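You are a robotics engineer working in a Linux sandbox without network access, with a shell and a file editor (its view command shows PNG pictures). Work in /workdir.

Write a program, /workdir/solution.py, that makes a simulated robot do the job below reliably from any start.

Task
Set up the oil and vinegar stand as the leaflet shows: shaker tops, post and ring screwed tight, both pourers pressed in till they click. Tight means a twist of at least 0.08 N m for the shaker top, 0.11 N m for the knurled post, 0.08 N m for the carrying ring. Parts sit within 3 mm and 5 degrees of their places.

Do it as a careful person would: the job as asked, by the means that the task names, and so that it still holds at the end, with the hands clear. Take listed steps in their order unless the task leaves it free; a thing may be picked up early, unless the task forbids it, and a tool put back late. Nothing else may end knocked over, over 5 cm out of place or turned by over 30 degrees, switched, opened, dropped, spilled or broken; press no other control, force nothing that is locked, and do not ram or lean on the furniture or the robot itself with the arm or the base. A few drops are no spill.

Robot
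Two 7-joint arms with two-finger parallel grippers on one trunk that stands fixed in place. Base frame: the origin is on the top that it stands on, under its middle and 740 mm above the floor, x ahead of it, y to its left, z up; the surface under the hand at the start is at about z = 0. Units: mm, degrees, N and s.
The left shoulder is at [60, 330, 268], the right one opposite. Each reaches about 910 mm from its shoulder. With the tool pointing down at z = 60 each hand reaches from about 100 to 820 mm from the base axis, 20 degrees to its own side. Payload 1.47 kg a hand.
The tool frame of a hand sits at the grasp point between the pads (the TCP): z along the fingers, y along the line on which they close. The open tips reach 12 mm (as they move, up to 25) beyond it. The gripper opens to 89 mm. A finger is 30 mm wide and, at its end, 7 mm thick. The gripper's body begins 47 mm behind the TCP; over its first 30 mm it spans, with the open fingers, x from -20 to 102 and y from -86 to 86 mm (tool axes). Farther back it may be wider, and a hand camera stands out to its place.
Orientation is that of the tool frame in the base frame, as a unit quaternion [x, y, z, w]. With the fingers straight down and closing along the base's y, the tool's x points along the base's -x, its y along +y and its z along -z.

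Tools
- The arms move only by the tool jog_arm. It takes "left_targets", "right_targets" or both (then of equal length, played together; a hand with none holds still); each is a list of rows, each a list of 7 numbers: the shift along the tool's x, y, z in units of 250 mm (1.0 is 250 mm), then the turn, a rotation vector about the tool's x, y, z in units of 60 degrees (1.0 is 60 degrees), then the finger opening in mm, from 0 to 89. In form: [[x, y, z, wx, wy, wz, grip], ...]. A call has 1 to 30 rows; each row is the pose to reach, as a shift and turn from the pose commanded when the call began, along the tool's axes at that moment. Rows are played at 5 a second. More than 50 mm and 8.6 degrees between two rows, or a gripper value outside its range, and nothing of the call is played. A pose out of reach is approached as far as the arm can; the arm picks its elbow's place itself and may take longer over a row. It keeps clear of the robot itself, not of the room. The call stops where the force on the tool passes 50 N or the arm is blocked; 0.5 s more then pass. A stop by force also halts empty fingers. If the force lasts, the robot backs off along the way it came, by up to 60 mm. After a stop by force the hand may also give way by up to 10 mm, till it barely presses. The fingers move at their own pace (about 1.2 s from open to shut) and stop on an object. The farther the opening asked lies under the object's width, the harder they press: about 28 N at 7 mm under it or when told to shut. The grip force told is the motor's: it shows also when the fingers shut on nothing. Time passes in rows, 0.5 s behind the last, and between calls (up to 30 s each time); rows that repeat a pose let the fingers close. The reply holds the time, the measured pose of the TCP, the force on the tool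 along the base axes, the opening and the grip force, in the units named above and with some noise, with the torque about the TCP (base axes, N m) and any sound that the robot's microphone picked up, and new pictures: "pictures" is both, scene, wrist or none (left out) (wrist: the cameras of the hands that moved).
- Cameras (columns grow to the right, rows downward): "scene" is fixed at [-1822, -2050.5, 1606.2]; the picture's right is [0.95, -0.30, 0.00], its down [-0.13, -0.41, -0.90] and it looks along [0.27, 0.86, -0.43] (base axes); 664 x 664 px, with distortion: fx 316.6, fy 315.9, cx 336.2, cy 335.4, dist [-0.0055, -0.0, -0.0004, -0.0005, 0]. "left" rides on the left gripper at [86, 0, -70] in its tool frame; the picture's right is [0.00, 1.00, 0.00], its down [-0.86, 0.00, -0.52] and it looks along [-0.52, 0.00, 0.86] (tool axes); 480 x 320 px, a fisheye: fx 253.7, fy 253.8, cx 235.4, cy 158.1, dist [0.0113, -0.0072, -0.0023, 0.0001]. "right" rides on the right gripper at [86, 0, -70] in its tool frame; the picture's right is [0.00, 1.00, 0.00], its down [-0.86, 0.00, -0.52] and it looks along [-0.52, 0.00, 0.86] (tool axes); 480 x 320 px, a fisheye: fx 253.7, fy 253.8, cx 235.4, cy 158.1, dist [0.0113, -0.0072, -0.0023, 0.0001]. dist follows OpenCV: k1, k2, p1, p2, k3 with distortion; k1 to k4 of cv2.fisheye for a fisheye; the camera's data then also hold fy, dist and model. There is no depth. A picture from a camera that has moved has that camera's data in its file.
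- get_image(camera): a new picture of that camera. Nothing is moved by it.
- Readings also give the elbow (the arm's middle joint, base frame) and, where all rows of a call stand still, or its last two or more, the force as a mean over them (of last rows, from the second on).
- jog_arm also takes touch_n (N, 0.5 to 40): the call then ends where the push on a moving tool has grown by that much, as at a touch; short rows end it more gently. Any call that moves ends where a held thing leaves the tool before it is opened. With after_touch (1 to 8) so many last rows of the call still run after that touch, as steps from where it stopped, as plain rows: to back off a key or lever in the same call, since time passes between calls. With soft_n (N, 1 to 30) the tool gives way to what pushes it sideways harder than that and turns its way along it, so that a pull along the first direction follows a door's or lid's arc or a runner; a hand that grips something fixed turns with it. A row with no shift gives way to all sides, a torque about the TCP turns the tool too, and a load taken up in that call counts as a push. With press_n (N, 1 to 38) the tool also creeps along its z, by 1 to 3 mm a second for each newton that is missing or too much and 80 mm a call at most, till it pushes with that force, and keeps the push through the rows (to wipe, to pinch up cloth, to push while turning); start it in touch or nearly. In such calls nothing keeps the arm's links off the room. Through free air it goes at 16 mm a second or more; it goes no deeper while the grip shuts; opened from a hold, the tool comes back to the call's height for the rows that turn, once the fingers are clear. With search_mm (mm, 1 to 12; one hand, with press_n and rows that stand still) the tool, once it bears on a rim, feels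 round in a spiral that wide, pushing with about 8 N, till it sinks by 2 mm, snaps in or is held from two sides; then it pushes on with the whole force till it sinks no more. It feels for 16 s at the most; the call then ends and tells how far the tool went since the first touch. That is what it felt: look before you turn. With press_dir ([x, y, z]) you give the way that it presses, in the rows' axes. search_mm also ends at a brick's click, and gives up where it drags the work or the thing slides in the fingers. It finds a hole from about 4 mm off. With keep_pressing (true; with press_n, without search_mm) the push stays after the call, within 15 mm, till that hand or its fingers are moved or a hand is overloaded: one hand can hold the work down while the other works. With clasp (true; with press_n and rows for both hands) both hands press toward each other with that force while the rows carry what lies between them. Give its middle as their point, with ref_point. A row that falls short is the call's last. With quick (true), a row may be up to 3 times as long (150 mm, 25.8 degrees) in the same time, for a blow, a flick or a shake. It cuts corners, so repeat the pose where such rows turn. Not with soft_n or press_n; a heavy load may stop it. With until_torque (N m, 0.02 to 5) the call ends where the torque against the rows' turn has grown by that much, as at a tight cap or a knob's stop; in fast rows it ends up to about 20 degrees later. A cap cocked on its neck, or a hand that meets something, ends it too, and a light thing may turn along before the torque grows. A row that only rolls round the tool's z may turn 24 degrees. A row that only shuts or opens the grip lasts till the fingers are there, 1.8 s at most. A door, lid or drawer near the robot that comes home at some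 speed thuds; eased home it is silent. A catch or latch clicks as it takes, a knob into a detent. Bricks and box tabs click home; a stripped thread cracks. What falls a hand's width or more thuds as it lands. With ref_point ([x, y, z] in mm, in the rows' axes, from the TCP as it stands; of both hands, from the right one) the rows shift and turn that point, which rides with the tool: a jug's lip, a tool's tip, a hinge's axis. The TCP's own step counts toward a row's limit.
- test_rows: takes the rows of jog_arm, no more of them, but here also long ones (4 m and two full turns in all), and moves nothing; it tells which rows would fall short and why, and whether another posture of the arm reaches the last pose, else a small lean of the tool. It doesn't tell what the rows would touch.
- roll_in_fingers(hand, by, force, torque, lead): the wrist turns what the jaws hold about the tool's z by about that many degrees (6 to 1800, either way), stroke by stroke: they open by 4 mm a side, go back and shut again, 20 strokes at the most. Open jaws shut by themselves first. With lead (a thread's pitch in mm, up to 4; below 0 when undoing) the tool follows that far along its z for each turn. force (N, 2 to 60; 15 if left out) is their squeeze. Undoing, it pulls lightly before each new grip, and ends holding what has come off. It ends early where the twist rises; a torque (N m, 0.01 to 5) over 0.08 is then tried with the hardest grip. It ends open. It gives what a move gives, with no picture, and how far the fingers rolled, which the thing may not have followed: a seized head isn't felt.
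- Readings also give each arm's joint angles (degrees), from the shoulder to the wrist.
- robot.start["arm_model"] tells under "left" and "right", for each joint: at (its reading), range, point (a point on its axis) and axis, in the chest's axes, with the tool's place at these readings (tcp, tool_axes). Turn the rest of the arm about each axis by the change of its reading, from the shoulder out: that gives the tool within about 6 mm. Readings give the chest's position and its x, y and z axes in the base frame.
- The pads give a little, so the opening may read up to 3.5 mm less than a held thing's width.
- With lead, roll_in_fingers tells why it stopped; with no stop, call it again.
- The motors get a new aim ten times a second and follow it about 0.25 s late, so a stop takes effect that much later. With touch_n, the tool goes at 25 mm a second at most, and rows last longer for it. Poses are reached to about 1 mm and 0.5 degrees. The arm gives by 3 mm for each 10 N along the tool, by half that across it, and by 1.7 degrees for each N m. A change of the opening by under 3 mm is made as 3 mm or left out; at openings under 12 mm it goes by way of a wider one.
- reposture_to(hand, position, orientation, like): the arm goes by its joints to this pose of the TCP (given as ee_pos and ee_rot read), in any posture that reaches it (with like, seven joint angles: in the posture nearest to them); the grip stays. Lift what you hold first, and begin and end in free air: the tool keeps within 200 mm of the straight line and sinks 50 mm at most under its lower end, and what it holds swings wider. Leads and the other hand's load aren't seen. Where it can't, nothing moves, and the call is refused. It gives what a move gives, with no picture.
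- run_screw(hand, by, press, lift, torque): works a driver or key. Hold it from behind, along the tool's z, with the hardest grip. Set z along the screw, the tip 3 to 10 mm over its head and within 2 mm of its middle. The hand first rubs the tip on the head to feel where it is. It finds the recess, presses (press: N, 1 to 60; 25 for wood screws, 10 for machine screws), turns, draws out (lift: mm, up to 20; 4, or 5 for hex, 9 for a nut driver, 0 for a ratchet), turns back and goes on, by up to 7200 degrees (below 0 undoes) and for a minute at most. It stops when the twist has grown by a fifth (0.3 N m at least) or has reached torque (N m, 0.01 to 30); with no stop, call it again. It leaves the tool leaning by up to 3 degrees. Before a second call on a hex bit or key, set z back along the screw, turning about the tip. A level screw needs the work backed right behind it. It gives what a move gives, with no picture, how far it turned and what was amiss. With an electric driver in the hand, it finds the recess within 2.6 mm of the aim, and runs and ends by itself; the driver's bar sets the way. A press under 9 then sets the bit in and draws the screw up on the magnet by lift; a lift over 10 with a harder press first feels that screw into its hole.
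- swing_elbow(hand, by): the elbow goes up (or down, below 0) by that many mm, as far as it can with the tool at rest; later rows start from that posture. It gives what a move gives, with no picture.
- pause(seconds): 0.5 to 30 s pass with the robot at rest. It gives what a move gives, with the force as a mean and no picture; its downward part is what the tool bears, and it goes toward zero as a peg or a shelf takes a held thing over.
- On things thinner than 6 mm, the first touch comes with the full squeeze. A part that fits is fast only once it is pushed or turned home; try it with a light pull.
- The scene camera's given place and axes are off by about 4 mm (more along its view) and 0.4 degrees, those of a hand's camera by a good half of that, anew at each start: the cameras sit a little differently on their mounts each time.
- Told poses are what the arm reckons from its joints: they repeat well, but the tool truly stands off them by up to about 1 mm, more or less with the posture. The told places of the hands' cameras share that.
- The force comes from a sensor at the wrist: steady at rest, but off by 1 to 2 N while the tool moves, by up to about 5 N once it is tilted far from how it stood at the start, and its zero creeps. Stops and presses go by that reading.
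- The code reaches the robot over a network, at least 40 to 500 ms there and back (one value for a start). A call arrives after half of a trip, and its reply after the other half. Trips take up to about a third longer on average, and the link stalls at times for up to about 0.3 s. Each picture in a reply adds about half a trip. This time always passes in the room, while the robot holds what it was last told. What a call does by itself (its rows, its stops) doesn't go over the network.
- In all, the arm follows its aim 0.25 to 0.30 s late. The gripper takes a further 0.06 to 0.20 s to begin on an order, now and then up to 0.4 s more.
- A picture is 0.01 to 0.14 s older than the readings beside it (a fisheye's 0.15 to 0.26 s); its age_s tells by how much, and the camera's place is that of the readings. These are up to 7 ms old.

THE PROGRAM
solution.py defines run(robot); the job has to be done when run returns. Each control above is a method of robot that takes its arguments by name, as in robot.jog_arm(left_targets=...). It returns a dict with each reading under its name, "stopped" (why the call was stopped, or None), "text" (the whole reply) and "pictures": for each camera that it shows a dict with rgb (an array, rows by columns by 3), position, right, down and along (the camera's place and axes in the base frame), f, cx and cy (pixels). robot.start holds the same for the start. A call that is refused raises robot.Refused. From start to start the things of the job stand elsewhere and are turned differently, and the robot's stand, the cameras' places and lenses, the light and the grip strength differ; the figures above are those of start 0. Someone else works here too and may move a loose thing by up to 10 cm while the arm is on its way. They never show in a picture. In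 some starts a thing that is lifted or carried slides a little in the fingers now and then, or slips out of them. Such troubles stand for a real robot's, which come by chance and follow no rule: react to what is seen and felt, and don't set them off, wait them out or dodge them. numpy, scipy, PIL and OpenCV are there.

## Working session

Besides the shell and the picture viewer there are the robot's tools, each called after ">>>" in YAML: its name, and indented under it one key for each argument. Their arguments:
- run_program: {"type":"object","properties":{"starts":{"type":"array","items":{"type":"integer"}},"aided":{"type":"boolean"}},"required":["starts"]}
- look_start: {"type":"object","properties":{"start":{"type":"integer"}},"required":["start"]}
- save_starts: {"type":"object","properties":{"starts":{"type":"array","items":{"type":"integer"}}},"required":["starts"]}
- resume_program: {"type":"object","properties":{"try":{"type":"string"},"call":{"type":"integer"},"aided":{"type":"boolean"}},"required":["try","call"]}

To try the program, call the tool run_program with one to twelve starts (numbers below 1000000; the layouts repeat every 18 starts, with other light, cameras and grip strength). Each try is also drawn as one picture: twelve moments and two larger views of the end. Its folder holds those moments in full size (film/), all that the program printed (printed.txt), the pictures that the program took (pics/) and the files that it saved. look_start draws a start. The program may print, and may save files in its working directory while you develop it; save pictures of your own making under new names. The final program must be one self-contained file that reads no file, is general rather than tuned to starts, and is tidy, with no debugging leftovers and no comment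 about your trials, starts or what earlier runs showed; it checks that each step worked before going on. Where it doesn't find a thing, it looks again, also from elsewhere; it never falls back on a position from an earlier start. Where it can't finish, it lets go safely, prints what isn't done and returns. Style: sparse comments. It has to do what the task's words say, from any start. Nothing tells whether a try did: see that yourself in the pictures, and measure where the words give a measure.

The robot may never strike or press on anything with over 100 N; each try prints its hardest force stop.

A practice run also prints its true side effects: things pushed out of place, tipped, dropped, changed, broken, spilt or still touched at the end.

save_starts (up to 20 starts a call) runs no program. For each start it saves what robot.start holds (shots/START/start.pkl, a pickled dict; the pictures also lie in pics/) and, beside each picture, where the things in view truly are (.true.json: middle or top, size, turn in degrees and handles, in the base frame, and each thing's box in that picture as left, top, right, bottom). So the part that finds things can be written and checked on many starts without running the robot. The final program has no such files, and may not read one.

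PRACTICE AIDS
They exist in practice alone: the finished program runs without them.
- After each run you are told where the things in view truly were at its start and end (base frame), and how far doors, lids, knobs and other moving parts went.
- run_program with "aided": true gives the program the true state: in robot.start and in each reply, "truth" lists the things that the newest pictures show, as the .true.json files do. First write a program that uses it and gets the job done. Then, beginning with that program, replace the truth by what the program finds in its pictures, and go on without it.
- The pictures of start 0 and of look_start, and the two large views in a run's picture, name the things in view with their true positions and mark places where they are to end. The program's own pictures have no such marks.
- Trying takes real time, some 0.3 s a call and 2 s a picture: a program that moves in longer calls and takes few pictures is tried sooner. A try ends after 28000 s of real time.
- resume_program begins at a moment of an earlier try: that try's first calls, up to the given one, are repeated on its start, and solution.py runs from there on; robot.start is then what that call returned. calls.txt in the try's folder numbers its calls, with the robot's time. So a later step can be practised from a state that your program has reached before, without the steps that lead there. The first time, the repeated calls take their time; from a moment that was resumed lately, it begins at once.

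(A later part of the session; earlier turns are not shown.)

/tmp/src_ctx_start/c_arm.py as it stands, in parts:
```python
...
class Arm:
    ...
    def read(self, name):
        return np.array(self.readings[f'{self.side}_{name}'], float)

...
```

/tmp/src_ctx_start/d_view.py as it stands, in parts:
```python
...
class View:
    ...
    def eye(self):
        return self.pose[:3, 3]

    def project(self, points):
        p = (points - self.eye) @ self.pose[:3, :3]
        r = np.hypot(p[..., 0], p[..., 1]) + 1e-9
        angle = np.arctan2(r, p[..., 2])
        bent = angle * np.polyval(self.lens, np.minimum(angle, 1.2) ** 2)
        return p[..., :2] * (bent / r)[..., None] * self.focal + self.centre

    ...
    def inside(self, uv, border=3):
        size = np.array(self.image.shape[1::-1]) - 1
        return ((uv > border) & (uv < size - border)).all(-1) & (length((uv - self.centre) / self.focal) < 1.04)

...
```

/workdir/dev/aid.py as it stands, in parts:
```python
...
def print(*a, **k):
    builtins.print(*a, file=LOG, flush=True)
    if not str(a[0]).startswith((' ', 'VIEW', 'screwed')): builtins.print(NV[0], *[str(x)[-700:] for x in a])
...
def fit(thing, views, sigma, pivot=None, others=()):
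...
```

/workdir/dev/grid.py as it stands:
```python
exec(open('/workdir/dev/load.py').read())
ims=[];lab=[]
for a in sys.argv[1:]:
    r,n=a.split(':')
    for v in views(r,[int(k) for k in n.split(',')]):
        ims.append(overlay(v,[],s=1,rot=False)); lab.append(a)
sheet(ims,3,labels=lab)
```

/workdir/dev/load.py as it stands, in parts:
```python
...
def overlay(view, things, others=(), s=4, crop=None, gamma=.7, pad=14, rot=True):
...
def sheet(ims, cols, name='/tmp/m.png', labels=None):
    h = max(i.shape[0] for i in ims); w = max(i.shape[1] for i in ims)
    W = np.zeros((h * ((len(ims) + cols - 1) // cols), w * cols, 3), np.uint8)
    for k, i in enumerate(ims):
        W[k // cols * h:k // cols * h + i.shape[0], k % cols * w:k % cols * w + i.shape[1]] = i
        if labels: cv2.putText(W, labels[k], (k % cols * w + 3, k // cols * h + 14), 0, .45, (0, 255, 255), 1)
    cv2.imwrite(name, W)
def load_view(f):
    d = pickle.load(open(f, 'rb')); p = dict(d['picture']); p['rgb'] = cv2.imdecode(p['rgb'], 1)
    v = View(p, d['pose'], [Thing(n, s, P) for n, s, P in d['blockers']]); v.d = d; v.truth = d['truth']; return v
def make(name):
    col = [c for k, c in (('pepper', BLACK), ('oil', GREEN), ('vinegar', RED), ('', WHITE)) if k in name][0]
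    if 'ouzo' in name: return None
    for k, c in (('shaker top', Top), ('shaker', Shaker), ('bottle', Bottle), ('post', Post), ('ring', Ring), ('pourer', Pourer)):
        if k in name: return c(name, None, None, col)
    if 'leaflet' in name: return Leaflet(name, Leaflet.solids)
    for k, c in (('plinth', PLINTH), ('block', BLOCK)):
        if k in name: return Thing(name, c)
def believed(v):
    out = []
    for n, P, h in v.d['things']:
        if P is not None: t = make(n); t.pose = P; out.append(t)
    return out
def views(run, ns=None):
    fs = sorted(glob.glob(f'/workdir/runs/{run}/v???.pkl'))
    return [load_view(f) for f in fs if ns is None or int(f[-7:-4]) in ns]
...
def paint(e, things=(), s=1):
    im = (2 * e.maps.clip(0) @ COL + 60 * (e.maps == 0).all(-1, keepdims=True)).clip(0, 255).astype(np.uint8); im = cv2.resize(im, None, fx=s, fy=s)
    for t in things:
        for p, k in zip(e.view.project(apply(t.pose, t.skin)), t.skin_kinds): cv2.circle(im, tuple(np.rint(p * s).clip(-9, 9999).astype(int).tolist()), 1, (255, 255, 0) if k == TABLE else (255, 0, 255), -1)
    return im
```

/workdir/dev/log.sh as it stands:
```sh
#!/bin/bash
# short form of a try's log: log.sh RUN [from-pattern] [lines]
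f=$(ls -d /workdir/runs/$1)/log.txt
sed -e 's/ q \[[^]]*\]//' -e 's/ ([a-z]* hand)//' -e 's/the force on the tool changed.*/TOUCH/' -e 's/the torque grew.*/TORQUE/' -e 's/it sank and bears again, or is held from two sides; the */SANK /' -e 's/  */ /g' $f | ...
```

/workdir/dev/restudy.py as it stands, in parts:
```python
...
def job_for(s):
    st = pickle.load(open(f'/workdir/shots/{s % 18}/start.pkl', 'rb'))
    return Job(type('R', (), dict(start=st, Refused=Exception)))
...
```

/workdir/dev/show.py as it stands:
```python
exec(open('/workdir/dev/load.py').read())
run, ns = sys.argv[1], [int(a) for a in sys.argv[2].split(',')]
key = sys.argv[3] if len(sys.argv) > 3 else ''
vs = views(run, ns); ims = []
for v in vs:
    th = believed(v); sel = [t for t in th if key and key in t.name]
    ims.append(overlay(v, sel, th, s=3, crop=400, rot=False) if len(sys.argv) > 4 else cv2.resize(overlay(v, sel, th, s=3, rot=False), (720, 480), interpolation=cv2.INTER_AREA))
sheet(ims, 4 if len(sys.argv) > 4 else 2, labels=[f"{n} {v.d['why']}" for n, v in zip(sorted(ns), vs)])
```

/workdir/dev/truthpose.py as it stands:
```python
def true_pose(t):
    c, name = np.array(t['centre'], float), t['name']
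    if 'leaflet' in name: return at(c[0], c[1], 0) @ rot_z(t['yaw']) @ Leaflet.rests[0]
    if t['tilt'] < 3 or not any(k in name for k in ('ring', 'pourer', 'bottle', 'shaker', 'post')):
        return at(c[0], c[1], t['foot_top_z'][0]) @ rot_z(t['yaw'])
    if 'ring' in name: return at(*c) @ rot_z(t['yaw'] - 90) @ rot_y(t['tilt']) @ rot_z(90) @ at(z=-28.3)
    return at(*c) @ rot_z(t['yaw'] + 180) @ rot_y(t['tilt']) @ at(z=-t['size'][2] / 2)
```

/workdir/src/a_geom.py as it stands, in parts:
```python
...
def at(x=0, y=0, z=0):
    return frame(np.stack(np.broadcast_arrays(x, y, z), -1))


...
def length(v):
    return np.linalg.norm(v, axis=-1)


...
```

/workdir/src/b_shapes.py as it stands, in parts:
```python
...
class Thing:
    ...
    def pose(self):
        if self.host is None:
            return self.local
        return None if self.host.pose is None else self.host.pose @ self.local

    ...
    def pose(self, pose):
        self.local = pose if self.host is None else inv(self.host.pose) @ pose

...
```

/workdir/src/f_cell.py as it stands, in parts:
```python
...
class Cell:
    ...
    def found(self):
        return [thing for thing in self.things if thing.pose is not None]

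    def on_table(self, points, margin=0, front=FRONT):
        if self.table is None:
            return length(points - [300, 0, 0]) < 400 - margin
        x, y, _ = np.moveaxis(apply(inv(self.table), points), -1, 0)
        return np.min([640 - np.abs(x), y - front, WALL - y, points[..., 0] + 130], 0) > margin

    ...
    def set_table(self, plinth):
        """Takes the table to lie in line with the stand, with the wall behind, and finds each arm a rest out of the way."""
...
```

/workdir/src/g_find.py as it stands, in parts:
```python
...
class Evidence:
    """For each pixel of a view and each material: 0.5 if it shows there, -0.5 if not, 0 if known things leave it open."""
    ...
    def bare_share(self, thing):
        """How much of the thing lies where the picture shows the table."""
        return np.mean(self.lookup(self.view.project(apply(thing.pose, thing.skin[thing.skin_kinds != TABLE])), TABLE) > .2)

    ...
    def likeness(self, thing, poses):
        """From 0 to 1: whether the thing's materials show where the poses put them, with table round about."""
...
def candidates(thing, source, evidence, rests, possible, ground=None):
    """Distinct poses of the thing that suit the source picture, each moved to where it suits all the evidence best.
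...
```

View /tmp/m.png

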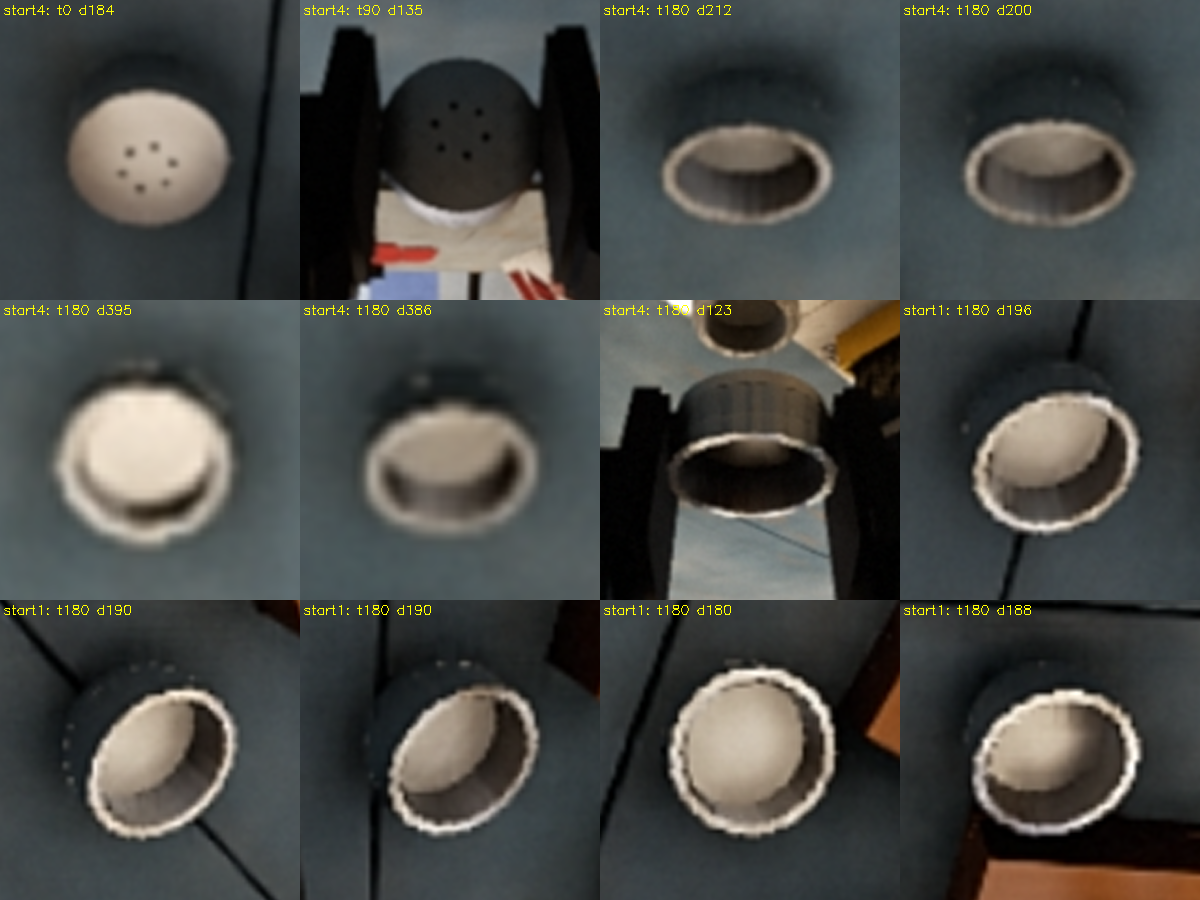

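```bash
cd /workdir && dev/log.sh 032_start1 "VIEW 37" 22; echo; dev/log.sh 032_start8 "VIEW 6" 12; echo;  dev/log.sh 032_start8 "VIEW 12" 30; grep -l "left the tool\|slipped" runs/*/log.txt
```

```text
VIEW 37 pick right cpu 193
 fit shaker top 0.39 moved [4.6 6.8 0. ] [-0. 0. 0.8] truth [541.0, -95.0, 9.0] -56.0 180 err [ 15.1 -14.9 7.5]
 fit shaker top 0.63 moved [-5.9 14.8 0. ] [-0. 0. 13.4] truth [541.0, -95.0, 9.0] -56.0 180 err [ 6.1 -5.8 7.5]
 fit block 0.97 moved [-1.1 0.1 -0. ] [ 0. 0. -0.3] truth [530.0, -229.0, 10.0] -54.0 0 err [ 1.2 -0.9 0. ]
 fit knurled post 0.74 moved [-0.2 1. 0. ] [0. 0. 0.] truth [495.0, -181.0, 75.0] -54.0 0 err [ 1.2 0.4 -0.3]
 fit shaker top 0.52 moved [-7.3 6.7 0. ] [-0. 0. 2.5] truth [541.0, -95.0, 9.0] -56.0 180 err [-0.9 1.1 7.5]
 fit shaker top 0.53 moved [-8. 6.4 0. ] [-0. 0. 8.] truth [541.0, -95.0, 9.0] -56.0 180 err [-1.1 1.4 7.5]
 355 r jog1 [ 576.7 -118.5 92.8] w 59.2 F [-0.3 -0.1 0.3] Tz 0.00 
 357 r rep [564.8 -88.7 93. ] w 59.2 F [0. 0.1 0.5] Tz -0.01 
VIEW 38 pick right cpu 194
 fit leaflet 0.98 moved [-0.9 -1.3 0. ] [-0. 0. 0.5] truth [474.0, 191.0, 133.0] -51.0 0 err [-1.8 0.3 -0. ]
 fit block 0.97 moved [-0.1 0.4 0. ] [ 0. 0. -0.1] truth [530.0, -229.0, 10.0] -54.0 0 err [ 1. -0.5 0. ]
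 fit shaker top 0.45 moved [ 0.9 -2. 0. ] [-0. 0. 8.8] truth [541.0, -95.0, 9.0] -56.0 180 err [0.8 0.1 7.5]
 fit shaker top 0.53 moved [ 0.8 -2.3 0. ] [-0. 0. 10.3] truth [541.0, -95.0, 9.0] -56.0 180 err [ 0.9 -0.1 7.5]
 361 r jog2 [564. -89.3 78.7] w 59.2 F [-0.4 -0.4 0.5] Tz 0.00 
 364 r jog9 {'touch_n': 7} [557.5 -98.8 35. ] w 59.2 F [-0.6 -0.5 0.5] Tz -0.01 
 366 r jog1 [558.1 -98.2 37. ] w 2.2 F [-0.5 -0.8 1.1] Tz 0.01 row 1: the held thing left the tool; the commanded pose is now 
stopped in row 1: the held thing left the tool; the commanded pose is now the measured one
 372 r jog1 [558.1 -98. 37.1] w 14.1 F [-0.2 -0.3 0.4] Tz 0.00 
 374 r jog2 [563.6 -89.5 75.7] w 14.1 F [-0.3 -0.5 0. ] Tz -0.01 
 376 r jog1 [563.7 -89.7 75.4] w 58.5 F [-0.3 -0.6 0.2] Tz -0.02 
 378 r rep [ 569.3 -114. 89.1] w 58.5 F [-0.5 0.4 -0.2] Tz 0.00 

VIEW 6 pick right cpu 8
 fit salt shaker 0.79 moved [1.7 2.9 0. ] [ 0. 0. -7.1] truth [199.0, 226.0, 29.0] 98.0 0 err [ 1.8 -0.1 -0.5]
 55 r jog2 [216.4 228.4 95.2] w 60.0 F [-0.1 -0.4 0.2] Tz -0.01 
 58 r jog9 {'touch_n': 7} [204.3 226.6 51.5] w 60.0 F [ 0. -0.4 0.1] Tz -0.01 
 59 r jog1 [204.5 226.6 51.7] w 34.0 F [-0.2 -0.4 0.3] Tz -0.01 
 61 r jog7 [204.4 226.4 76.9] w 34.0 F [ 0.1 -0.4 -0.4] Tz -0.01 
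 63 r rep [245.5 52.1 142.6] w 0.0 F [-0.1 -0.3 0.2] Tz 0.00 stopped: the held thing left the tool; the commanded pose is n 
stopped: the held thing left the tool; the commanded pose is now the measured one
lose salt shaker in back_off [241.8 50.7 119.2] truth [199.0, 226.0, 29.0] 98.0 0 err [ 42.8 -175.3 90.2]
 67 r jog1 [245.5 52.3 142.6] w 12.0 F [-0.1 -0.3 0.1] Tz -0.01 
 68 r jog2 [254.8 55.5 181.3] w 12.0 F [-0.4 -0.9 0.3] Tz -0.02 
 71 r jog1 [254.7 55.8 181.4] w 88.4 F [ 0.1 -0.2 0.3] Tz 0.00 

VIEW 12 pick right cpu 14
 fit shaker top 0.83 moved [-3.1 2.5 0. ] [ 0. 0. -0.1] truth [394.0, 13.0, 9.0] -156.0 0 err [-1.3 1.5 -0.5]
 fit shaker top 0.84 moved [-0. 0. 0.] [0. 0. 0.1] truth [394.0, 13.0, 9.0] -156.0 0 err [-1.3 1.5 -0.5]
 fit salt shaker 0.64 moved [-1.7 1.8 0. ] [-0. -0. -1.5] truth [361.0, 71.0, 17.0] 121.0 90 err [-1.3 1. 0. ]
 103 r jog1 [399.2 21.7 48.7] w 60.4 F [ 0. -0.1 -0.2] Tz 0.01 
 107 r jog9 {'touch_n': 7} [376. 52.4 26.8] w 60.4 F [ 0.3 -0.1 0.2] Tz 0.03 
 108 r jog1 [376. 52.4 26.7] w 34.0 F [-0.2 -0.5 0.7] Tz 0.00 
 110 r jog7 [375.2 52.1 51.8] w 34.0 F [ 0. -0.3 -0.6] Tz -0.01 
 111 r rep [374.7 52.2 142.2] w 34.0 F [ 0.4 0. -0.7] Tz 0.04 
 113 r rep [207.9 -1.6 116.4] w 34.0 F [-0.1 -0.2 -0.3] Tz -0.01 
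 115 r rep [187.3 -19.5 154.8] w 34.0 F [-0.1 -0.1 -0.5] Tz 0.00 
 116 r rep [187.1 -19. 114.8] w 34.0 F [ 0.1 -0.2 -0.6] Tz 0.01 
VIEW 13 bring_over right cpu 15
 fit shaker top 0.93 moved [-2.2 -0.4 0. ] [0. 0. 0.] truth [394.0, 13.0, 9.0] -156.0 0 err [-3.5 1.1 -0.5]
 fit salt shaker 0.62 moved [-4.2 4.4 1.4] [ 4.2 3.8 -0.3] truth [196.0, -28.0, 91.0] -45.0 4 err [-4. 4.5 0. ]
 fit plinth 0.82 moved [-0.8 0.6 -0.3] [ 0. 0. -0.2] truth [251.0, -32.0, 20.0] -45.0 0 err [ 0.1 0. -0.2]
 119 r jog2 [187. -18.8 103.7] w 34.0 F [ 0.1 0. -0.3] Tz 0.00 
 120 r jog3 {'touch_n': 7} [187.3 -19.3 93. ] w 34.0 F [ 0. -0.1 -0.8] Tz 0.01 
 122 r jog20 {'touch_n': 5} [187.3 -19. 85.5] w 34.0 F [-0.5 -0.3 0.4] Tz 0.02 row 7: TOUCH
 124 r jog5 [187. -18.7 85.2] w 34.0 F [-1.7 -2.4 8.2] Tz -0.06 
 140 r jog5 {'search_mm': 4} [184.5 -22.2 85.8] w 34.0 F [6.9 2.2 6.6] Tz 0.08 {'the right tool went since the first touch': [-2.6, -3.5, 0.5]}
the salt shaker does not go in
 145 r jog2 [181.5 -24.6 107.3] w 34.0 F [-0.2 -0.2 -0.9] Tz 0.02 
 146 r rep [190.5 -38.3 127.5] w 34.0 F [ 0.1 0.6 -0.2] Tz -0.02 
 147 r rep [199.6 -19.5 112.5] w 34.0 F [-0.1 -0.3 -0.7] Tz 0.00 
VIEW 14 bring_over right cpu 15
 fit salt shaker 0.48 moved [ 2.9 3.8 -2.2] [ 4.8 -4.1 0.6] truth [189.0, -30.0, 90.0] -135.0 9 err [ 5. 5.7 -3.1]
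 fit salt shaker 0.48 moved [-1.4 0.5 -3. ] [1.1 0.8 2.7] truth [189.0, -30.0, 90.0] -135.0 9 err [ 3.1 4.4 -3.8]
 fit plinth 0.79 moved [-1.4 -0.6 -0.2] [0. 0. 0.9] truth [250.0, -33.0, 20.0] -44.0 0 err [-0.3 0.5 -0.1]
 150 r jog2 [198.9 -20.4 105.7] w 34.0 F [-0.3 0. -0.2] Tz 0.04 
runs/029_start16/log.txt
runs/030_start3/log.txt
runs/032_start1/log.txt
runs/032_start10/log.txt
runs/032_start8/log.txt
```

```bash
cd /workdir && python dev/show.py 032_start13 18,21,56,58 "pepper" && cp /tmp/m.png /tmp/m1.png && python dev/show.py 032_start13 55,56,57,58 post c && python -c "
import cv2,numpy as np
a=cv2.imread('/tmp/m1.png')[:480];b=cv2.imread('/tmp/m.png');b=cv2.resize(b,(1440,360));cv2.imwrite('/tmp/m.png',np.vstack([a,b]))"
```

```text
(no output)
```

View /tmp/m.png

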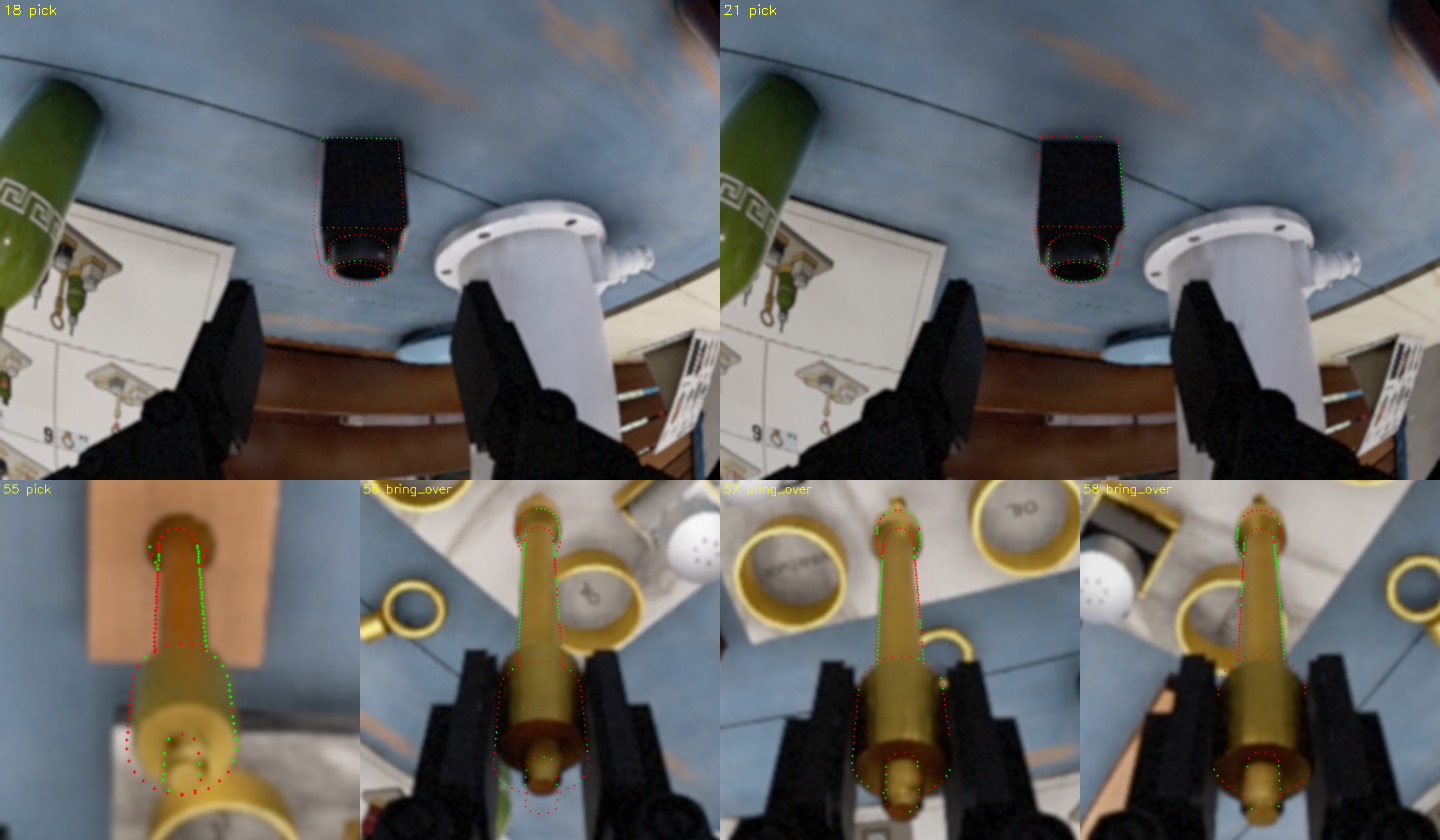

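```bash
cd /workdir && dev/log.sh 032_start1 "" 1000 | grep -n "shaker top" | head -24; echo; dev/log.sh 032_start9 "" 1000 | grep "found\|BAD"; echo; dev/log.sh 032_start12 "VIEW 11" 22
```

```text
35: found shaker top [ 368.3 -252.7 8.5] truth [366.0, -253.0, 9.0] -34.0 0 err [ 2.3 0.3 -0.5]
90:not found: shaker top
93: found shaker top [665.2 -62.4 8.5] truth [669.0, -63.0, 9.0] 92.0 0 err [-3.8 0.6 -0.5]
150: fit shaker top 0.81 moved [-0.8 0.7 0. ] [0. 0. 0.] truth [366.0, -253.0, 9.0] -34.0 0 err [ 1.4 1. -0.5]
158: fit shaker top 0.77 moved [0. 0.2 0.1] [ 2.3 -0.7 -0. ] truth [264.0, -96.0, 109.0] -40.0 0 err [1.3 0.6 0.4]
168: fit shaker top 0.84 moved [ 0.1 -0.5 -0.1] [ 1. -0.1 0. ] truth [264.0, -97.0, 80.0] -40.0 0 err [ 1. 0.2 -0.3]
173: fit shaker top 0.81 moved [-0.3 -0.6 0. ] [0. 0. 0.] truth [264.0, -97.0, 80.0] -40.0 0 err [ 0.5 -0.2 -0.2]
186: fit shaker top 0.68 moved [ 0.2 -0.2 -0.5] [-0.2 0.2 -0. ] truth [265.0, -96.0, 77.0] 140.0 0 err [ 0.9 -1. -1.2]
187:screwed shaker top 543.6503254794393
195: fit shaker top 0.56 moved [ 3.9 -0.6 0. ] [-0. -0. -0.] truth [669.0, -63.0, 9.0] 92.0 0 err [ 0.1 -0. -0.5]
196: fit shaker top 0.59 moved [ 4.1 -0.5 0. ] [ 0. -0. -1.3] truth [669.0, -63.0, 9.0] 92.0 0 err [ 0.3 0. -0.5]
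197: fit shaker top 0.56 moved [0.3 0.1 0. ] [-0. 0. 0.2] truth [669.0, -63.0, 9.0] 92.0 0 err [ 0.4 0. -0.5]
198: fit shaker top 0.55 moved [ 0.1 -0. 0. ] [ 0. 0. 10.5] truth [669.0, -63.0, 9.0] 92.0 0 err [ 0.1 -0. -0.5]
206: fit shaker top 0.72 moved [ 1.1 -1.6 -1. ] [-3.3 -1.8 -0.1] truth [552.0, -118.0, 47.0] 28.0 90 err [ 0.7 -0.4 -1.2]
216: fit shaker top 0.39 moved [4.6 6.8 0. ] [-0. 0. 0.8] truth [541.0, -95.0, 9.0] -56.0 180 err [ 15.1 -14.9 7.5]
217: fit shaker top 0.63 moved [-5.9 14.8 0. ] [-0. 0. 13.4] truth [541.0, -95.0, 9.0] -56.0 180 err [ 6.1 -5.8 7.5]
220: fit shaker top 0.52 moved [-7.3 6.7 0. ] [-0. 0. 2.5] truth [541.0, -95.0, 9.0] -56.0 180 err [-0.9 1.1 7.5]
221: fit shaker top 0.53 moved [-8. 6.4 0. ] [-0. 0. 8.] truth [541.0, -95.0, 9.0] -56.0 180 err [-1.1 1.4 7.5]
227: fit shaker top 0.45 moved [ 0.9 -2. 0. ] [-0. 0. 8.8] truth [541.0, -95.0, 9.0] -56.0 180 err [0.8 0.1 7.5]
228: fit shaker top 0.53 moved [ 0.8 -2.3 0. ] [-0. 0. 10.3] truth [541.0, -95.0, 9.0] -56.0 180 err [ 0.9 -0.1 7.5]
238: fit shaker top 0.19 moved [ 1.4 -3.9 0. ] [ 0. 0. -0.3] truth [530.0, -107.0, 9.0] -24.0 180 err [13.2 8.2 7.5]
239: fit shaker top 0.87 moved [ -0. -19.1 0. ] [-0. 0. 4.4] truth [530.0, -107.0, 9.0] -24.0 180 err [12.2 -6.5 7.5]
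242: fit shaker top 0.86 moved [-0. -0.2 0. ] [-0. 0. 0.5] truth [530.0, -107.0, 9.0] -24.0 180 err [12.2 -6.6 7.5]
246: fit shaker top 0.36 moved [-1.6 2. 0. ] [-0. -0. 2.5] truth [530.0, -107.0, 9.0] -24.0 180 err [10.8 -4.2 7.5]

 found plinth [ 357.1 -138.5 20.1] truth [357.0, -138.0, 20.0] -45.0 0 err [ 0.1 -0.5 0.1]
 found oil bottle [79.6 77.8 58. ] truth [78.0, 80.0, 58.0] -126.0 0 err [ 1.6 -2.2 -0. ]
 found vinegar bottle [439.1 -7.7 58. ] truth [439.0, -7.0, 58.0] 26.0 0 err [ 0.1 -0.7 0. ]
 found salt shaker [284.9 73.2 28.5] truth [285.0, 72.0, 29.0] -176.0 0 err [-0.1 1.2 -0.5]
 found pepper shaker [ 263.4 -248. 28.5] truth [263.0, -248.0, 29.0] -161.0 0 err [ 0.4 0. -0.5]
 found leaflet [546.9 186.5 102.5] truth [532.0, 175.0, 133.0] -55.0 0 err [-1.7 -0.4 0. ]
 found block [ 552.7 -261.8 10. ] truth [552.0, -262.0, 10.0] -45.0 0 err [ 0.7 0.2 -0. ]
 found knurled post [ 510. -219.9 74.7] truth [509.0, -219.0, 75.0] -45.0 0 err [ 1. -0.9 -0.3]
 found carrying ring [ 413.5 -377.9 6.7] truth [413.0, -378.0, 7.0] -17.0 98 err [ 0.5 0.1 -0.3]
 found pourer [ 673.8 -135.4 11. ] truth [673.0, -133.0, 11.0] -68.0 90 err [ 0.8 -2.4 0. ]
not found: pourer, shaker top, shaker top
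 found pourer [ 577. -449.5 11. ] truth [575.0, -449.0, 11.0] -42.0 90 err [ 2. -0.5 0. ]
 found shaker top [ 187.8 -170.8 8.5] truth [185.0, -172.0, 9.0] -144.0 0 err [ 2.8 1.2 -0.5]
not found: shaker top

VIEW 11 bring_over left cpu 13
 fit salt shaker 0.62 moved [ 1.1 1.1 -0.3] [ 0.8 -1.1 0.1] truth [266.0, -96.0, 89.0] -135.0 0 err [-0.6 -0.6 -0.5]
 fit salt shaker 0.67 moved [ 1.5 2. -2.1] [ 0.6 -0.2 0.5] truth [266.0, -96.0, 89.0] -135.0 0 err [ 0.1 0.4 -2.2]
 fit plinth 0.89 moved [-0.9 0.6 -0.4] [0. 0. 0.5] truth [322.0, -102.0, 20.0] -45.0 0 err [-0.3 -1.4 -0.3]
 130 l jog1 [264.3 -97.2 104.4] w 34.0 F [-0.3 0. -0.2] Tz 0.01 
 132 l jog3 {'touch_n': 7} [264.2 -96.9 92.8] w 34.0 F [ 0.3 0.3 -0.1] Tz 0.00 
 136 l jog20 {'touch_n': 5} [263.7 -97. 72.6] w 34.0 F [0.2 0.1 0.6] Tz -0.01 row 17: TOUCH
 138 l jog1 [263.7 -96.9 72.6] w 43.9 F [-0.1 0.2 0.4] Tz 0.00 
 139 l jog3 [264.9 -96.4 132.8] w 43.9 F [ 0.4 -0.1 0.3] Tz 0.00 
VIEW 12 check_seated left cpu 13
 fit plinth 0.84 moved [-0.1 -0.2 -0.4] [0. 0. 0.2] truth [322.0, -102.0, 20.0] -45.0 0 err [-0.4 -1.6 18.1]
 fit salt shaker 0.9 moved [-0. -0.2 -0.3] [ 0. -0.3 0.2] truth [264.0, -96.0, 49.0] -135.0 0 err [-0.3 -1.5 -1.2]
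 144 r jog1 [ 242. -645.7 486.6] w 59.9 F [0. 0.3 0. ] Tz 0.00 
 147 l rep [428.4 49.2 313.6] w 43.9 F [-0.2 -0.1 0.1] Tz 0.00 
 149 l rep [418.1 267. 487.5] w 43.9 F [0.1 0.4 0.1] Tz 0.00 
no free way for the right arm
 158 r jog1 [ 242.1 -645.7 486.6] w 59.9 F [0.1 0.2 0. ] Tz 0.00 
no free way for the right arm
 167 r jog1 [ 242.1 -645.7 486.6] w 59.9 F [0.1 0.2 0.1] Tz 0.00 
no free way for the right arm
 175 r jog1 [ 242.1 -645.7 486.6] w 59.9 F [0.3 0.3 0.2] Tz 0.00 
no free way for the right arm
```

```bash
cd /workdir && cat dev/restudy.py dev/world.py; python - <<'EOF'
import pickle,glob
for f in sorted(glob.glob('runs/032_start9/v0[01]*.pkl'))[:12]:
    d=pickle.load(open(f,'rb')); print(f[-8:], [(t['name'][:10], t['centre']) for t in d['truth'] if 'top' in t['name'] or 'pourer' in t['name']])
EOF
```

```text
exec(open('/workdir/dev/load.py').read()); exec(open('/workdir/dev/truthpose.py').read())
if os.environ.get('PATCH'): exec(open(os.environ['PATCH']).read())
def job_for(s):
    st = pickle.load(open(f'/workdir/shots/{s % 18}/start.pkl', 'rb'))
    return Job(type('R', (), dict(start=st, Refused=Exception)))
def err(th, vs):
    ts = [t for v in vs for t in v.truth if th.name in t['name']]
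    if not ts: return -1
    return min(length((th.pose - true_pose(t))[:3, 3]) if th.name == 'leaflet' else length((t['centre'] - th.middle)[:2]) for t in ts)
if __name__ == '__main__':
  for run in sys.argv[1:]:
    for folder in sorted(glob.glob(f'/workdir/runs/{run}*')):
        s = int(folder.split('start')[-1]); job = job_for(s); cell, sight = job.cell, job.sight; t0 = time.time()
        vs = []; line = {}
        for f in sorted(glob.glob(folder + '/v???.pkl'))[:14]:
            v = load_view(f)
            if v.d['why'] in ('pick', 'bring_over'): break
            vs.append(v); v.evidence = Evidence(v, cell.found()); sight.study(v)
            for th in cell.found(): line.setdefault(th, len(vs))
            if len(cell.found()) == len(cell.things): break
        out = [f"{th.name.split()[-1] if th.name != 'shaker top' else 'top'}@{line[th]}:{err(th, vs):.0f}" + '!!!' * int(err(th, vs) > 9) if th in line else th.name + ' MISSING' for th in cell.things]
        print(os.path.basename(folder), len(vs), f'{time.time() - t0:.0f}s', ' '.join(out), flush=True)
exec(open('/workdir/dev/load.py').read()); exec(open('/workdir/dev/cam.py').read())
exec(open('/workdir/dev/truthpose.py').read())
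def layout(s):
    out = []
    for t in truth(s % 18) + truth(s % 18 + 18):
        if not any(o['name'] == t['name'] and length(np.subtract(o['centre'], t['centre'])) < 10 for o in out): out.append(t)
    return out
def cell_for(s):
    st = pickle.load(open(f'/workdir/shots/{s}/start.pkl', 'rb'))
    c = Cell(type('R', (), dict(start=st, Refused=Exception)))
    for t in layout(s):
        th = make(t['name'])
        if th: th.pose = true_pose(t); c.things.append(th)
    return c
v001.pkl [('shaker top', [185.0, -172.0, 9.0]), ('shaker top', [481.0, -475.0, 9.0]), ('pourer', [673.0, -133.0, 11.0]), ('pourer', [575.0, -449.0, 11.0])]
v002.pkl [('shaker top', [185.0, -172.0, 9.0]), ('shaker top', [481.0, -475.0, 9.0]), ('pourer', [673.0, -133.0, 11.0]), ('pourer', [575.0, -449.0, 11.0])]
v003.pkl [('shaker top', [185.0, -172.0, 9.0]), ('shaker top', [481.0, -475.0, 9.0]), ('pourer', [673.0, -133.0, 11.0]), ('pourer', [575.0, -449.0, 11.0])]
v004.pkl [('shaker top', [185.0, -172.0, 9.0]), ('shaker top', [481.0, -475.0, 9.0]), ('pourer', [673.0, -133.0, 11.0]), ('pourer', [575.0, -449.0, 11.0])]
v005.pkl [('shaker top', [185.0, -172.0, 9.0]), ('shaker top', [481.0, -475.0, 9.0]), ('pourer', [673.0, -133.0, 11.0]), ('pourer', [575.0, -449.0, 11.0])]
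v006.pkl [('shaker top', [185.0, -172.0, 9.0]), ('shaker top', [481.0, -475.0, 9.0]), ('pourer', [673.0, -133.0, 11.0]), ('pourer', [575.0, -449.0, 11.0])]
v007.pkl [('shaker top', [185.0, -172.0, 9.0]), ('shaker top', [481.0, -475.0, 9.0]), ('pourer', [673.0, -133.0, 11.0]), ('pourer', [575.0, -449.0, 11.0])]
v008.pkl [('shaker top', [185.0, -172.0, 9.0]), ('shaker top', [481.0, -475.0, 9.0]), ('pourer', [673.0, -133.0, 11.0]), ('pourer', [575.0, -449.0, 11.0])]
v009.pkl [('shaker top', [185.0, -172.0, 9.0]), ('shaker top', [481.0, -475.0, 9.0]), ('pourer', [673.0, -133.0, 11.0]), ('pourer', [575.0, -449.0, 11.0])]
v010.pkl [('shaker top', [185.0, -172.0, 9.0]), ('shaker top', [481.0, -475.0, 9.0]), ('pourer', [673.0, -133.0, 11.0]), ('pourer', [575.0, -449.0, 11.0])]
v011.pkl [('shaker top', [185.0, -172.0, 9.0]), ('shaker top', [481.0, -475.0, 9.0]), ('pourer', [673.0, -133.0, 11.0]), ('pourer', [575.0, -449.0, 11.0])]
v012.pkl [('shaker top', [185.0, -172.0, 9.0]), ('shaker top', [481.0, -475.0, 9.0]), ('pourer', [673.0, -133.0, 11.0]), ('pourer', [575.0, -449.0, 11.0])]
```

```bash
cd /workdir && cat > /tmp/t.py <<'EOF'
exec(open('/workdir/dev/load.py').read())
ims=[];lab=[]
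for run,c,ns in (('032_start9',[481,-475,9],[1,2,3,5,7,9,12,16]),('032_start9',[185,-172,9],[2,4,6,8]),('032_start9',[575,-449,11],[2,3,5,7]),('032_start1',[669,-63,9],[2,3,4,5,6,7,8,10])):
  for v in views(run,ns):
    c=np.array(c,float); uv=v.project(c); h=55*254/length(c-v.eye); S=170
    if not v.inside(uv): continue
    e=Evidence(v,believed(v)); M=np.array([[S/(2*h),0,-(uv[0]-h)*S/(2*h)],[0,S/(2*h),-(uv[1]-h)*S/(2*h)]])
    im=np.ascontiguousarray(cv2.imdecode(v.d['picture']['rgb'],1)[...,::-1])
    t=make('shaker top'); t.pose=at(c[0],c[1],0); l=e.likeness(t,t.pose[None])[0]
    ims.append(np.vstack([cv2.warpAffine(im,M,(S,S),flags=cv2.INTER_CUBIC),cv2.warpAffine(paint(e,[t]),M,(S,S))])); lab.append(f'{run[-1]} d{length(c-v.eye):.0f} l{l:.2f}')
sheet(ims,8,labels=lab)
EOF
python /tmp/t.py
```

```text
(no output)
```

View /tmp/m.png

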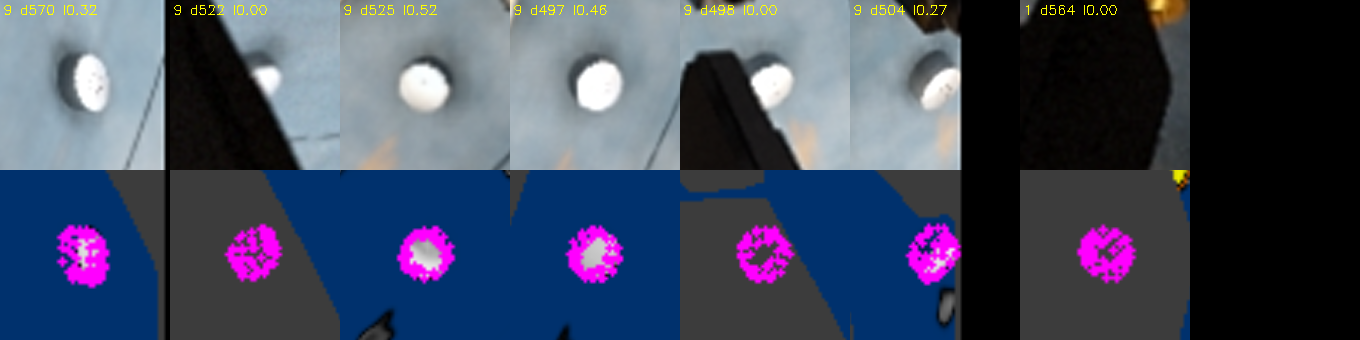

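```bash
cd /workdir && cat > /tmp/t.py <<'EOF'
exec(open('/workdir/dev/load.py').read())
for run,c in (('032_start9',[481,-475,9]),('032_start1',[669,-63,9])):
  for f in sorted(glob.glob(f'runs/{run}/v???.pkl'))[:48 if '9' in run else 23]:
    v=load_view(f); c=np.array(c,float); uv=v.project(c); l=-1
    if v.inside(uv):
        e=Evidence(v,[t for t in believed(v) if length(t.middle-c)>20]); t=make('shaker top'); t.pose=at(c[0],c[1],0); l=e.likeness(t,t.pose[None])[0]
    a=v.pose[:3,2]; print(f[-7:-4], v.d['side'][0], np.round(v.eye).astype(int), np.round((v.eye-a*v.eye[2]/a[2])[:2]).astype(int), 'l %.2f'%l if l>=0 else '', end=' | ' if int(f[-7:-4])%3 else '\n')
  print()
EOF
python /tmp/t.py; python dev/grid.py 032_start9:8,14,25,30,44,46
```

```text
001 l [376 333 467] [ 95 332]  | 002 r [ 376 -330  472] [  94 -330]  | 003 r [ 391 -220  373] [ 123 -271] 
004 r [437 -59 422] [264  44]  | 005 r [552 -52 384] [407  -1] l 0.32 | 006 r [ 464 -368  372] [ 434 -224] 
007 r [ 538 -379  334] [ 433 -111]  | 008 r [ 582 -366  253] [590 -86]  | 009 r [ 556 -346  354] [ 467 -147] 
010 l [ 520 -213  271] [448 -76]  | 011 l [ 427 -282  265] [365 -92]  | 012 l [ 364 -297  267] [ 293 -140] 
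013 l [ 548 -252  362] [441 -92]  | 014 l [624  29 287] [325 -69] l 0.33 | 015 l [480 -40 279] [ 379 -123] l 0.35
016 l [481 -54 317] [ 378 -182] l 0.00 | 017 r [ 377 -363  330] [384 -89]  | 018 l [ 555 -190  285] [362 -95] 
019 l [ 354 -317  290] [ 238 -181]  | 020 l [669 -40 319] [476  44]  | 021 l [ 547 -110  252] [ 439 -112] 
022 r [ 554 -107  280] [ 450 -237] l 0.00 | 023 r [ 557 -124  318] [ 321 -229] l 0.40 | 024 r [379 -46 340] [ 329 -171] l 0.00
025 r [ 632 -398  399] [ 478 -448] l 0.61 | 026 l [404 398 362] [281 317]  | 027 l [424 306 281] [ 84 292] 
028 l [361 345 257] [157 472]  | 029 l [363 336 289] [132 452]  | 030 l [281 337 337] [ 40 433] 
031 l [366 362 361] [101 355]  | 032 l [327 263 195] [146 339]  | 033 l [425 190 267] [248 229] 
034 r [ 688 -330  342] [ 500 -267] l 0.51 | 035 r [ 639 -125  259] [ 465 -269] l 0.00 | 036 r [ 598 -399  297] [ 435 -409] l 0.66
037 r [ 598 -378  268] [ 357 -601] l 0.66 | 038 r [ 630 -599  375] [ 435 -615] l 0.58 | 039 r [ 676 -571  372] [ 531 -629] l 0.55
040 r [ 709 -527  273] [ 612 -605] l 0.55 | 041 r [ 644 -594  301] [ 551 -667] l 0.56 | 042 r [ 620 -528  379] [ 486 -634] l 0.60
043 r [ 576 -503  330] [ 444 -543] l 0.73 | 044 r [ 660 -459  239] [ 538 -611] l 0.64 | 045 r [ 555 -496  305] [ 383 -760] 
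046 r [ 633 -528  254] [ 597 -697] l 0.00 | 047 r [ 604 -424  252] [ 611 -682] l 0.00 | 048 r [ 589 -464  249] [ 544 -651] l 0.00

001 l [374 332 468] [ 95 332]  | 002 r [ 376 -331  474] [  91 -334]  | 003 l [505 128 394] [347 192] 
004 l [ 317 -319  367] [ 385 -161] l 0.00 | 005 r [ 596 -660  387] [ 380 -564]  | 006 r [196 -51 279] [ 161 -364] 
007 r [ 618 -531  306] [ 397 -468]  | 008 r [145 -98 315] [   6 -306]  | 009 r [  93 -124  270] [  -7 -252] 
010 r [ 234 -142  232] [ 150 -323]  | 011 r [ 435 -300  305] [ 133 -468]  | 012 r [ 271 -218  290] [  43 -538] 
013 r [221 -84 330] [  30 -322]  | 014 r [ 229 -139  281] [  83 -319]  | 015 r [ 69 -47 365] [ 196 -304] l 0.45
016 r [-116 -177  364] [ 129 -213] l 0.37 | 017 r [ 473 -221  270] [ 304 -466]  | 018 r [ 470 -257  360] [ 247 -501] 
019 r [ 488 -330  370] [ 325 -563]  | 020 r [ 454 -401  307] [ 356 -557]  | 021 r [ 583 -323  325] [ 476 -443] 
022 r [ 581 -366  351] [ 432 -529]  | 023 r [ 648 -419  346] [ 507 -424] l 0.38 | 
```

View /tmp/m.png

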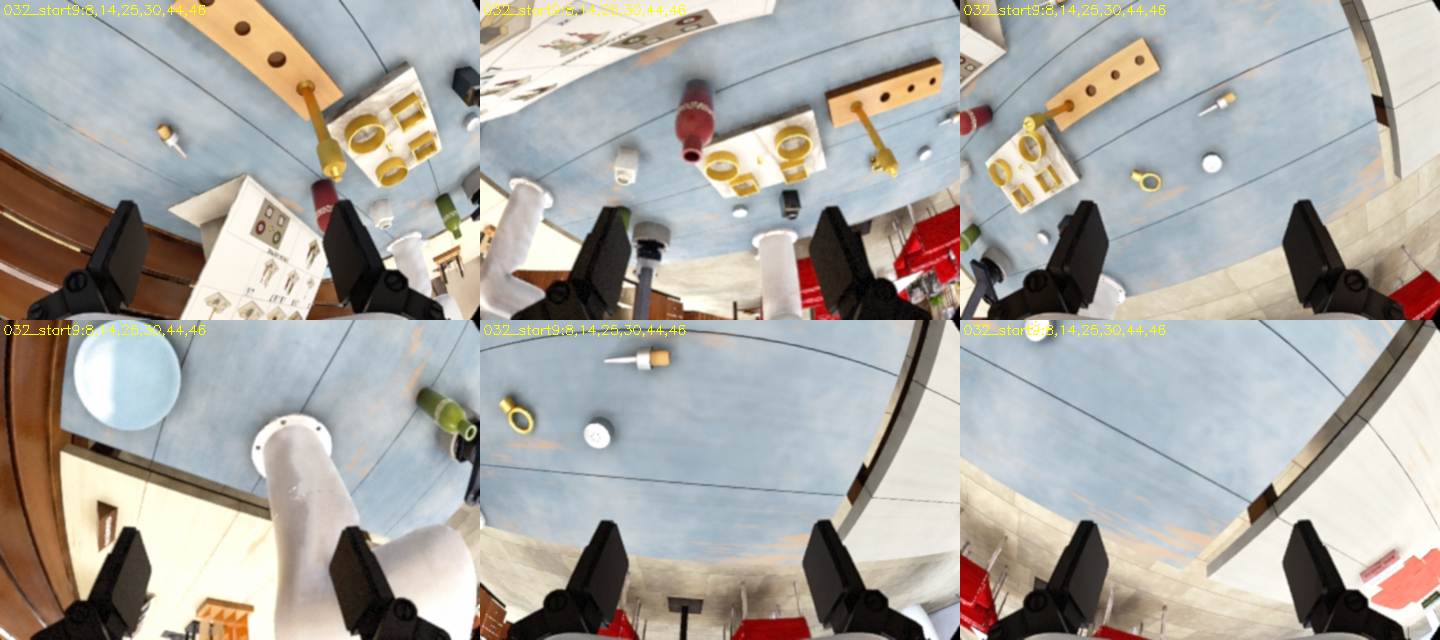

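```bash
cd /workdir && cat > /tmp/t.py <<'EOF'
exec(open('/workdir/dev/restudy.py').read().split("if __name__")[0])
job=job_for(9); cell,sight=job.cell,job.sight
vs=views('032_start9',[23,25,34,36,37,43,44])
known=vs[-1].d['things']
for t,(n,P,h) in zip(cell.things,known): t.local=P
cell.set_table(cell.things[0].pose)
top=[t for t in cell.things if t.local is None][0]
for v in vs:
    v.evidence=Evidence(v,cell.found()); sight.evidence.append(v.evidence)
true=at(481,-475,0)
ground=cell.ground(top)
poss=lambda p: cell.on_table(p).all(-1)
for e in sight.evidence:
    c=candidates(top,e,sight.evidence,top.rests[:1],poss)
    print([(np.round(p[:2,3]), round(sum(x.likeness(top,p[None])[0] for x in sight.evidence),1)) for p in c])
for v in vs:
    top.pose=true; print(fit(top,[v],[3,3,0,0,0,1]), top.pose[:3,3], v.evidence.bare_share(top))
top.pose=true; print(fit(top,vs[-5:],[3,3,0,0,0,1]), top.pose[:3,3])
sheet([overlay(v,[top],s=8,crop=300) for v in vs[1:]],6)
EOF
python /tmp/t.py
```

```text
[(array([ 481., -475.]), np.float64(4.6)), (array([ 474., -784.]), np.float64(2.8)), (array([ 499., -809.]), np.float64(2.4)), (array([ 517., -794.]), np.float64(2.1))]
[(array([ 481., -475.]), np.float64(4.6)), (array([ 475., -785.]), np.float64(2.8)), (array([ 485., -795.]), np.float64(2.5)), (array([ 546., -783.]), np.float64(2.4))]
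[(array([ 481., -475.]), np.float64(4.6)), (array([ 481., -474.]), np.float64(4.6)), (array([704.,  55.]), np.float64(0.8)), (array([681.,  38.]), np.float64(0.6))]
[(array([ 481., -475.]), np.float64(4.6)), (array([ 476., -786.]), np.float64(2.8)), (array([ 497., -807.]), np.float64(2.5)), (array([ 546., -784.]), np.float64(2.4))]
[(array([ 481., -475.]), np.float64(4.6)), (array([ 472., -782.]), np.float64(2.8)), (array([ 543., -782.]), np.float64(2.4)), (array([ 559., -792.]), np.float64(2.0))]
[(array([ 481., -475.]), np.float64(4.6)), (array([ 481., -475.]), np.float64(4.6)), (array([ 475., -786.]), np.float64(2.8)), (array([ 547., -784.]), np.float64(2.4))]
[(array([ 481., -475.]), np.float64(4.6)), (array([ 481., -475.]), np.float64(4.6)), (array([ 475., -785.]), np.float64(2.8)), (array([ 545., -782.]), np.float64(2.4))]
1.0 [ 482.5  -472.91    0.  ] 0.46875
0.9666666666666667 [ 482.48 -474.35    0.  ] 0.34375
0.9375 [ 483.52 -474.18    0.  ] 0.328125
0.9767441860465116 [ 482.23 -474.49    0.  ] 0.28125
0.9565217391304348 [ 482.03 -473.94    0.  ] 0.25
0.95 [ 482.46 -474.59    0.  ] 0.28125
0.9361702127659575 [ 482.74 -474.46    0.  ] 0.359375
0.9330143540669856 [ 482.45 -474.34    0.  ]
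```

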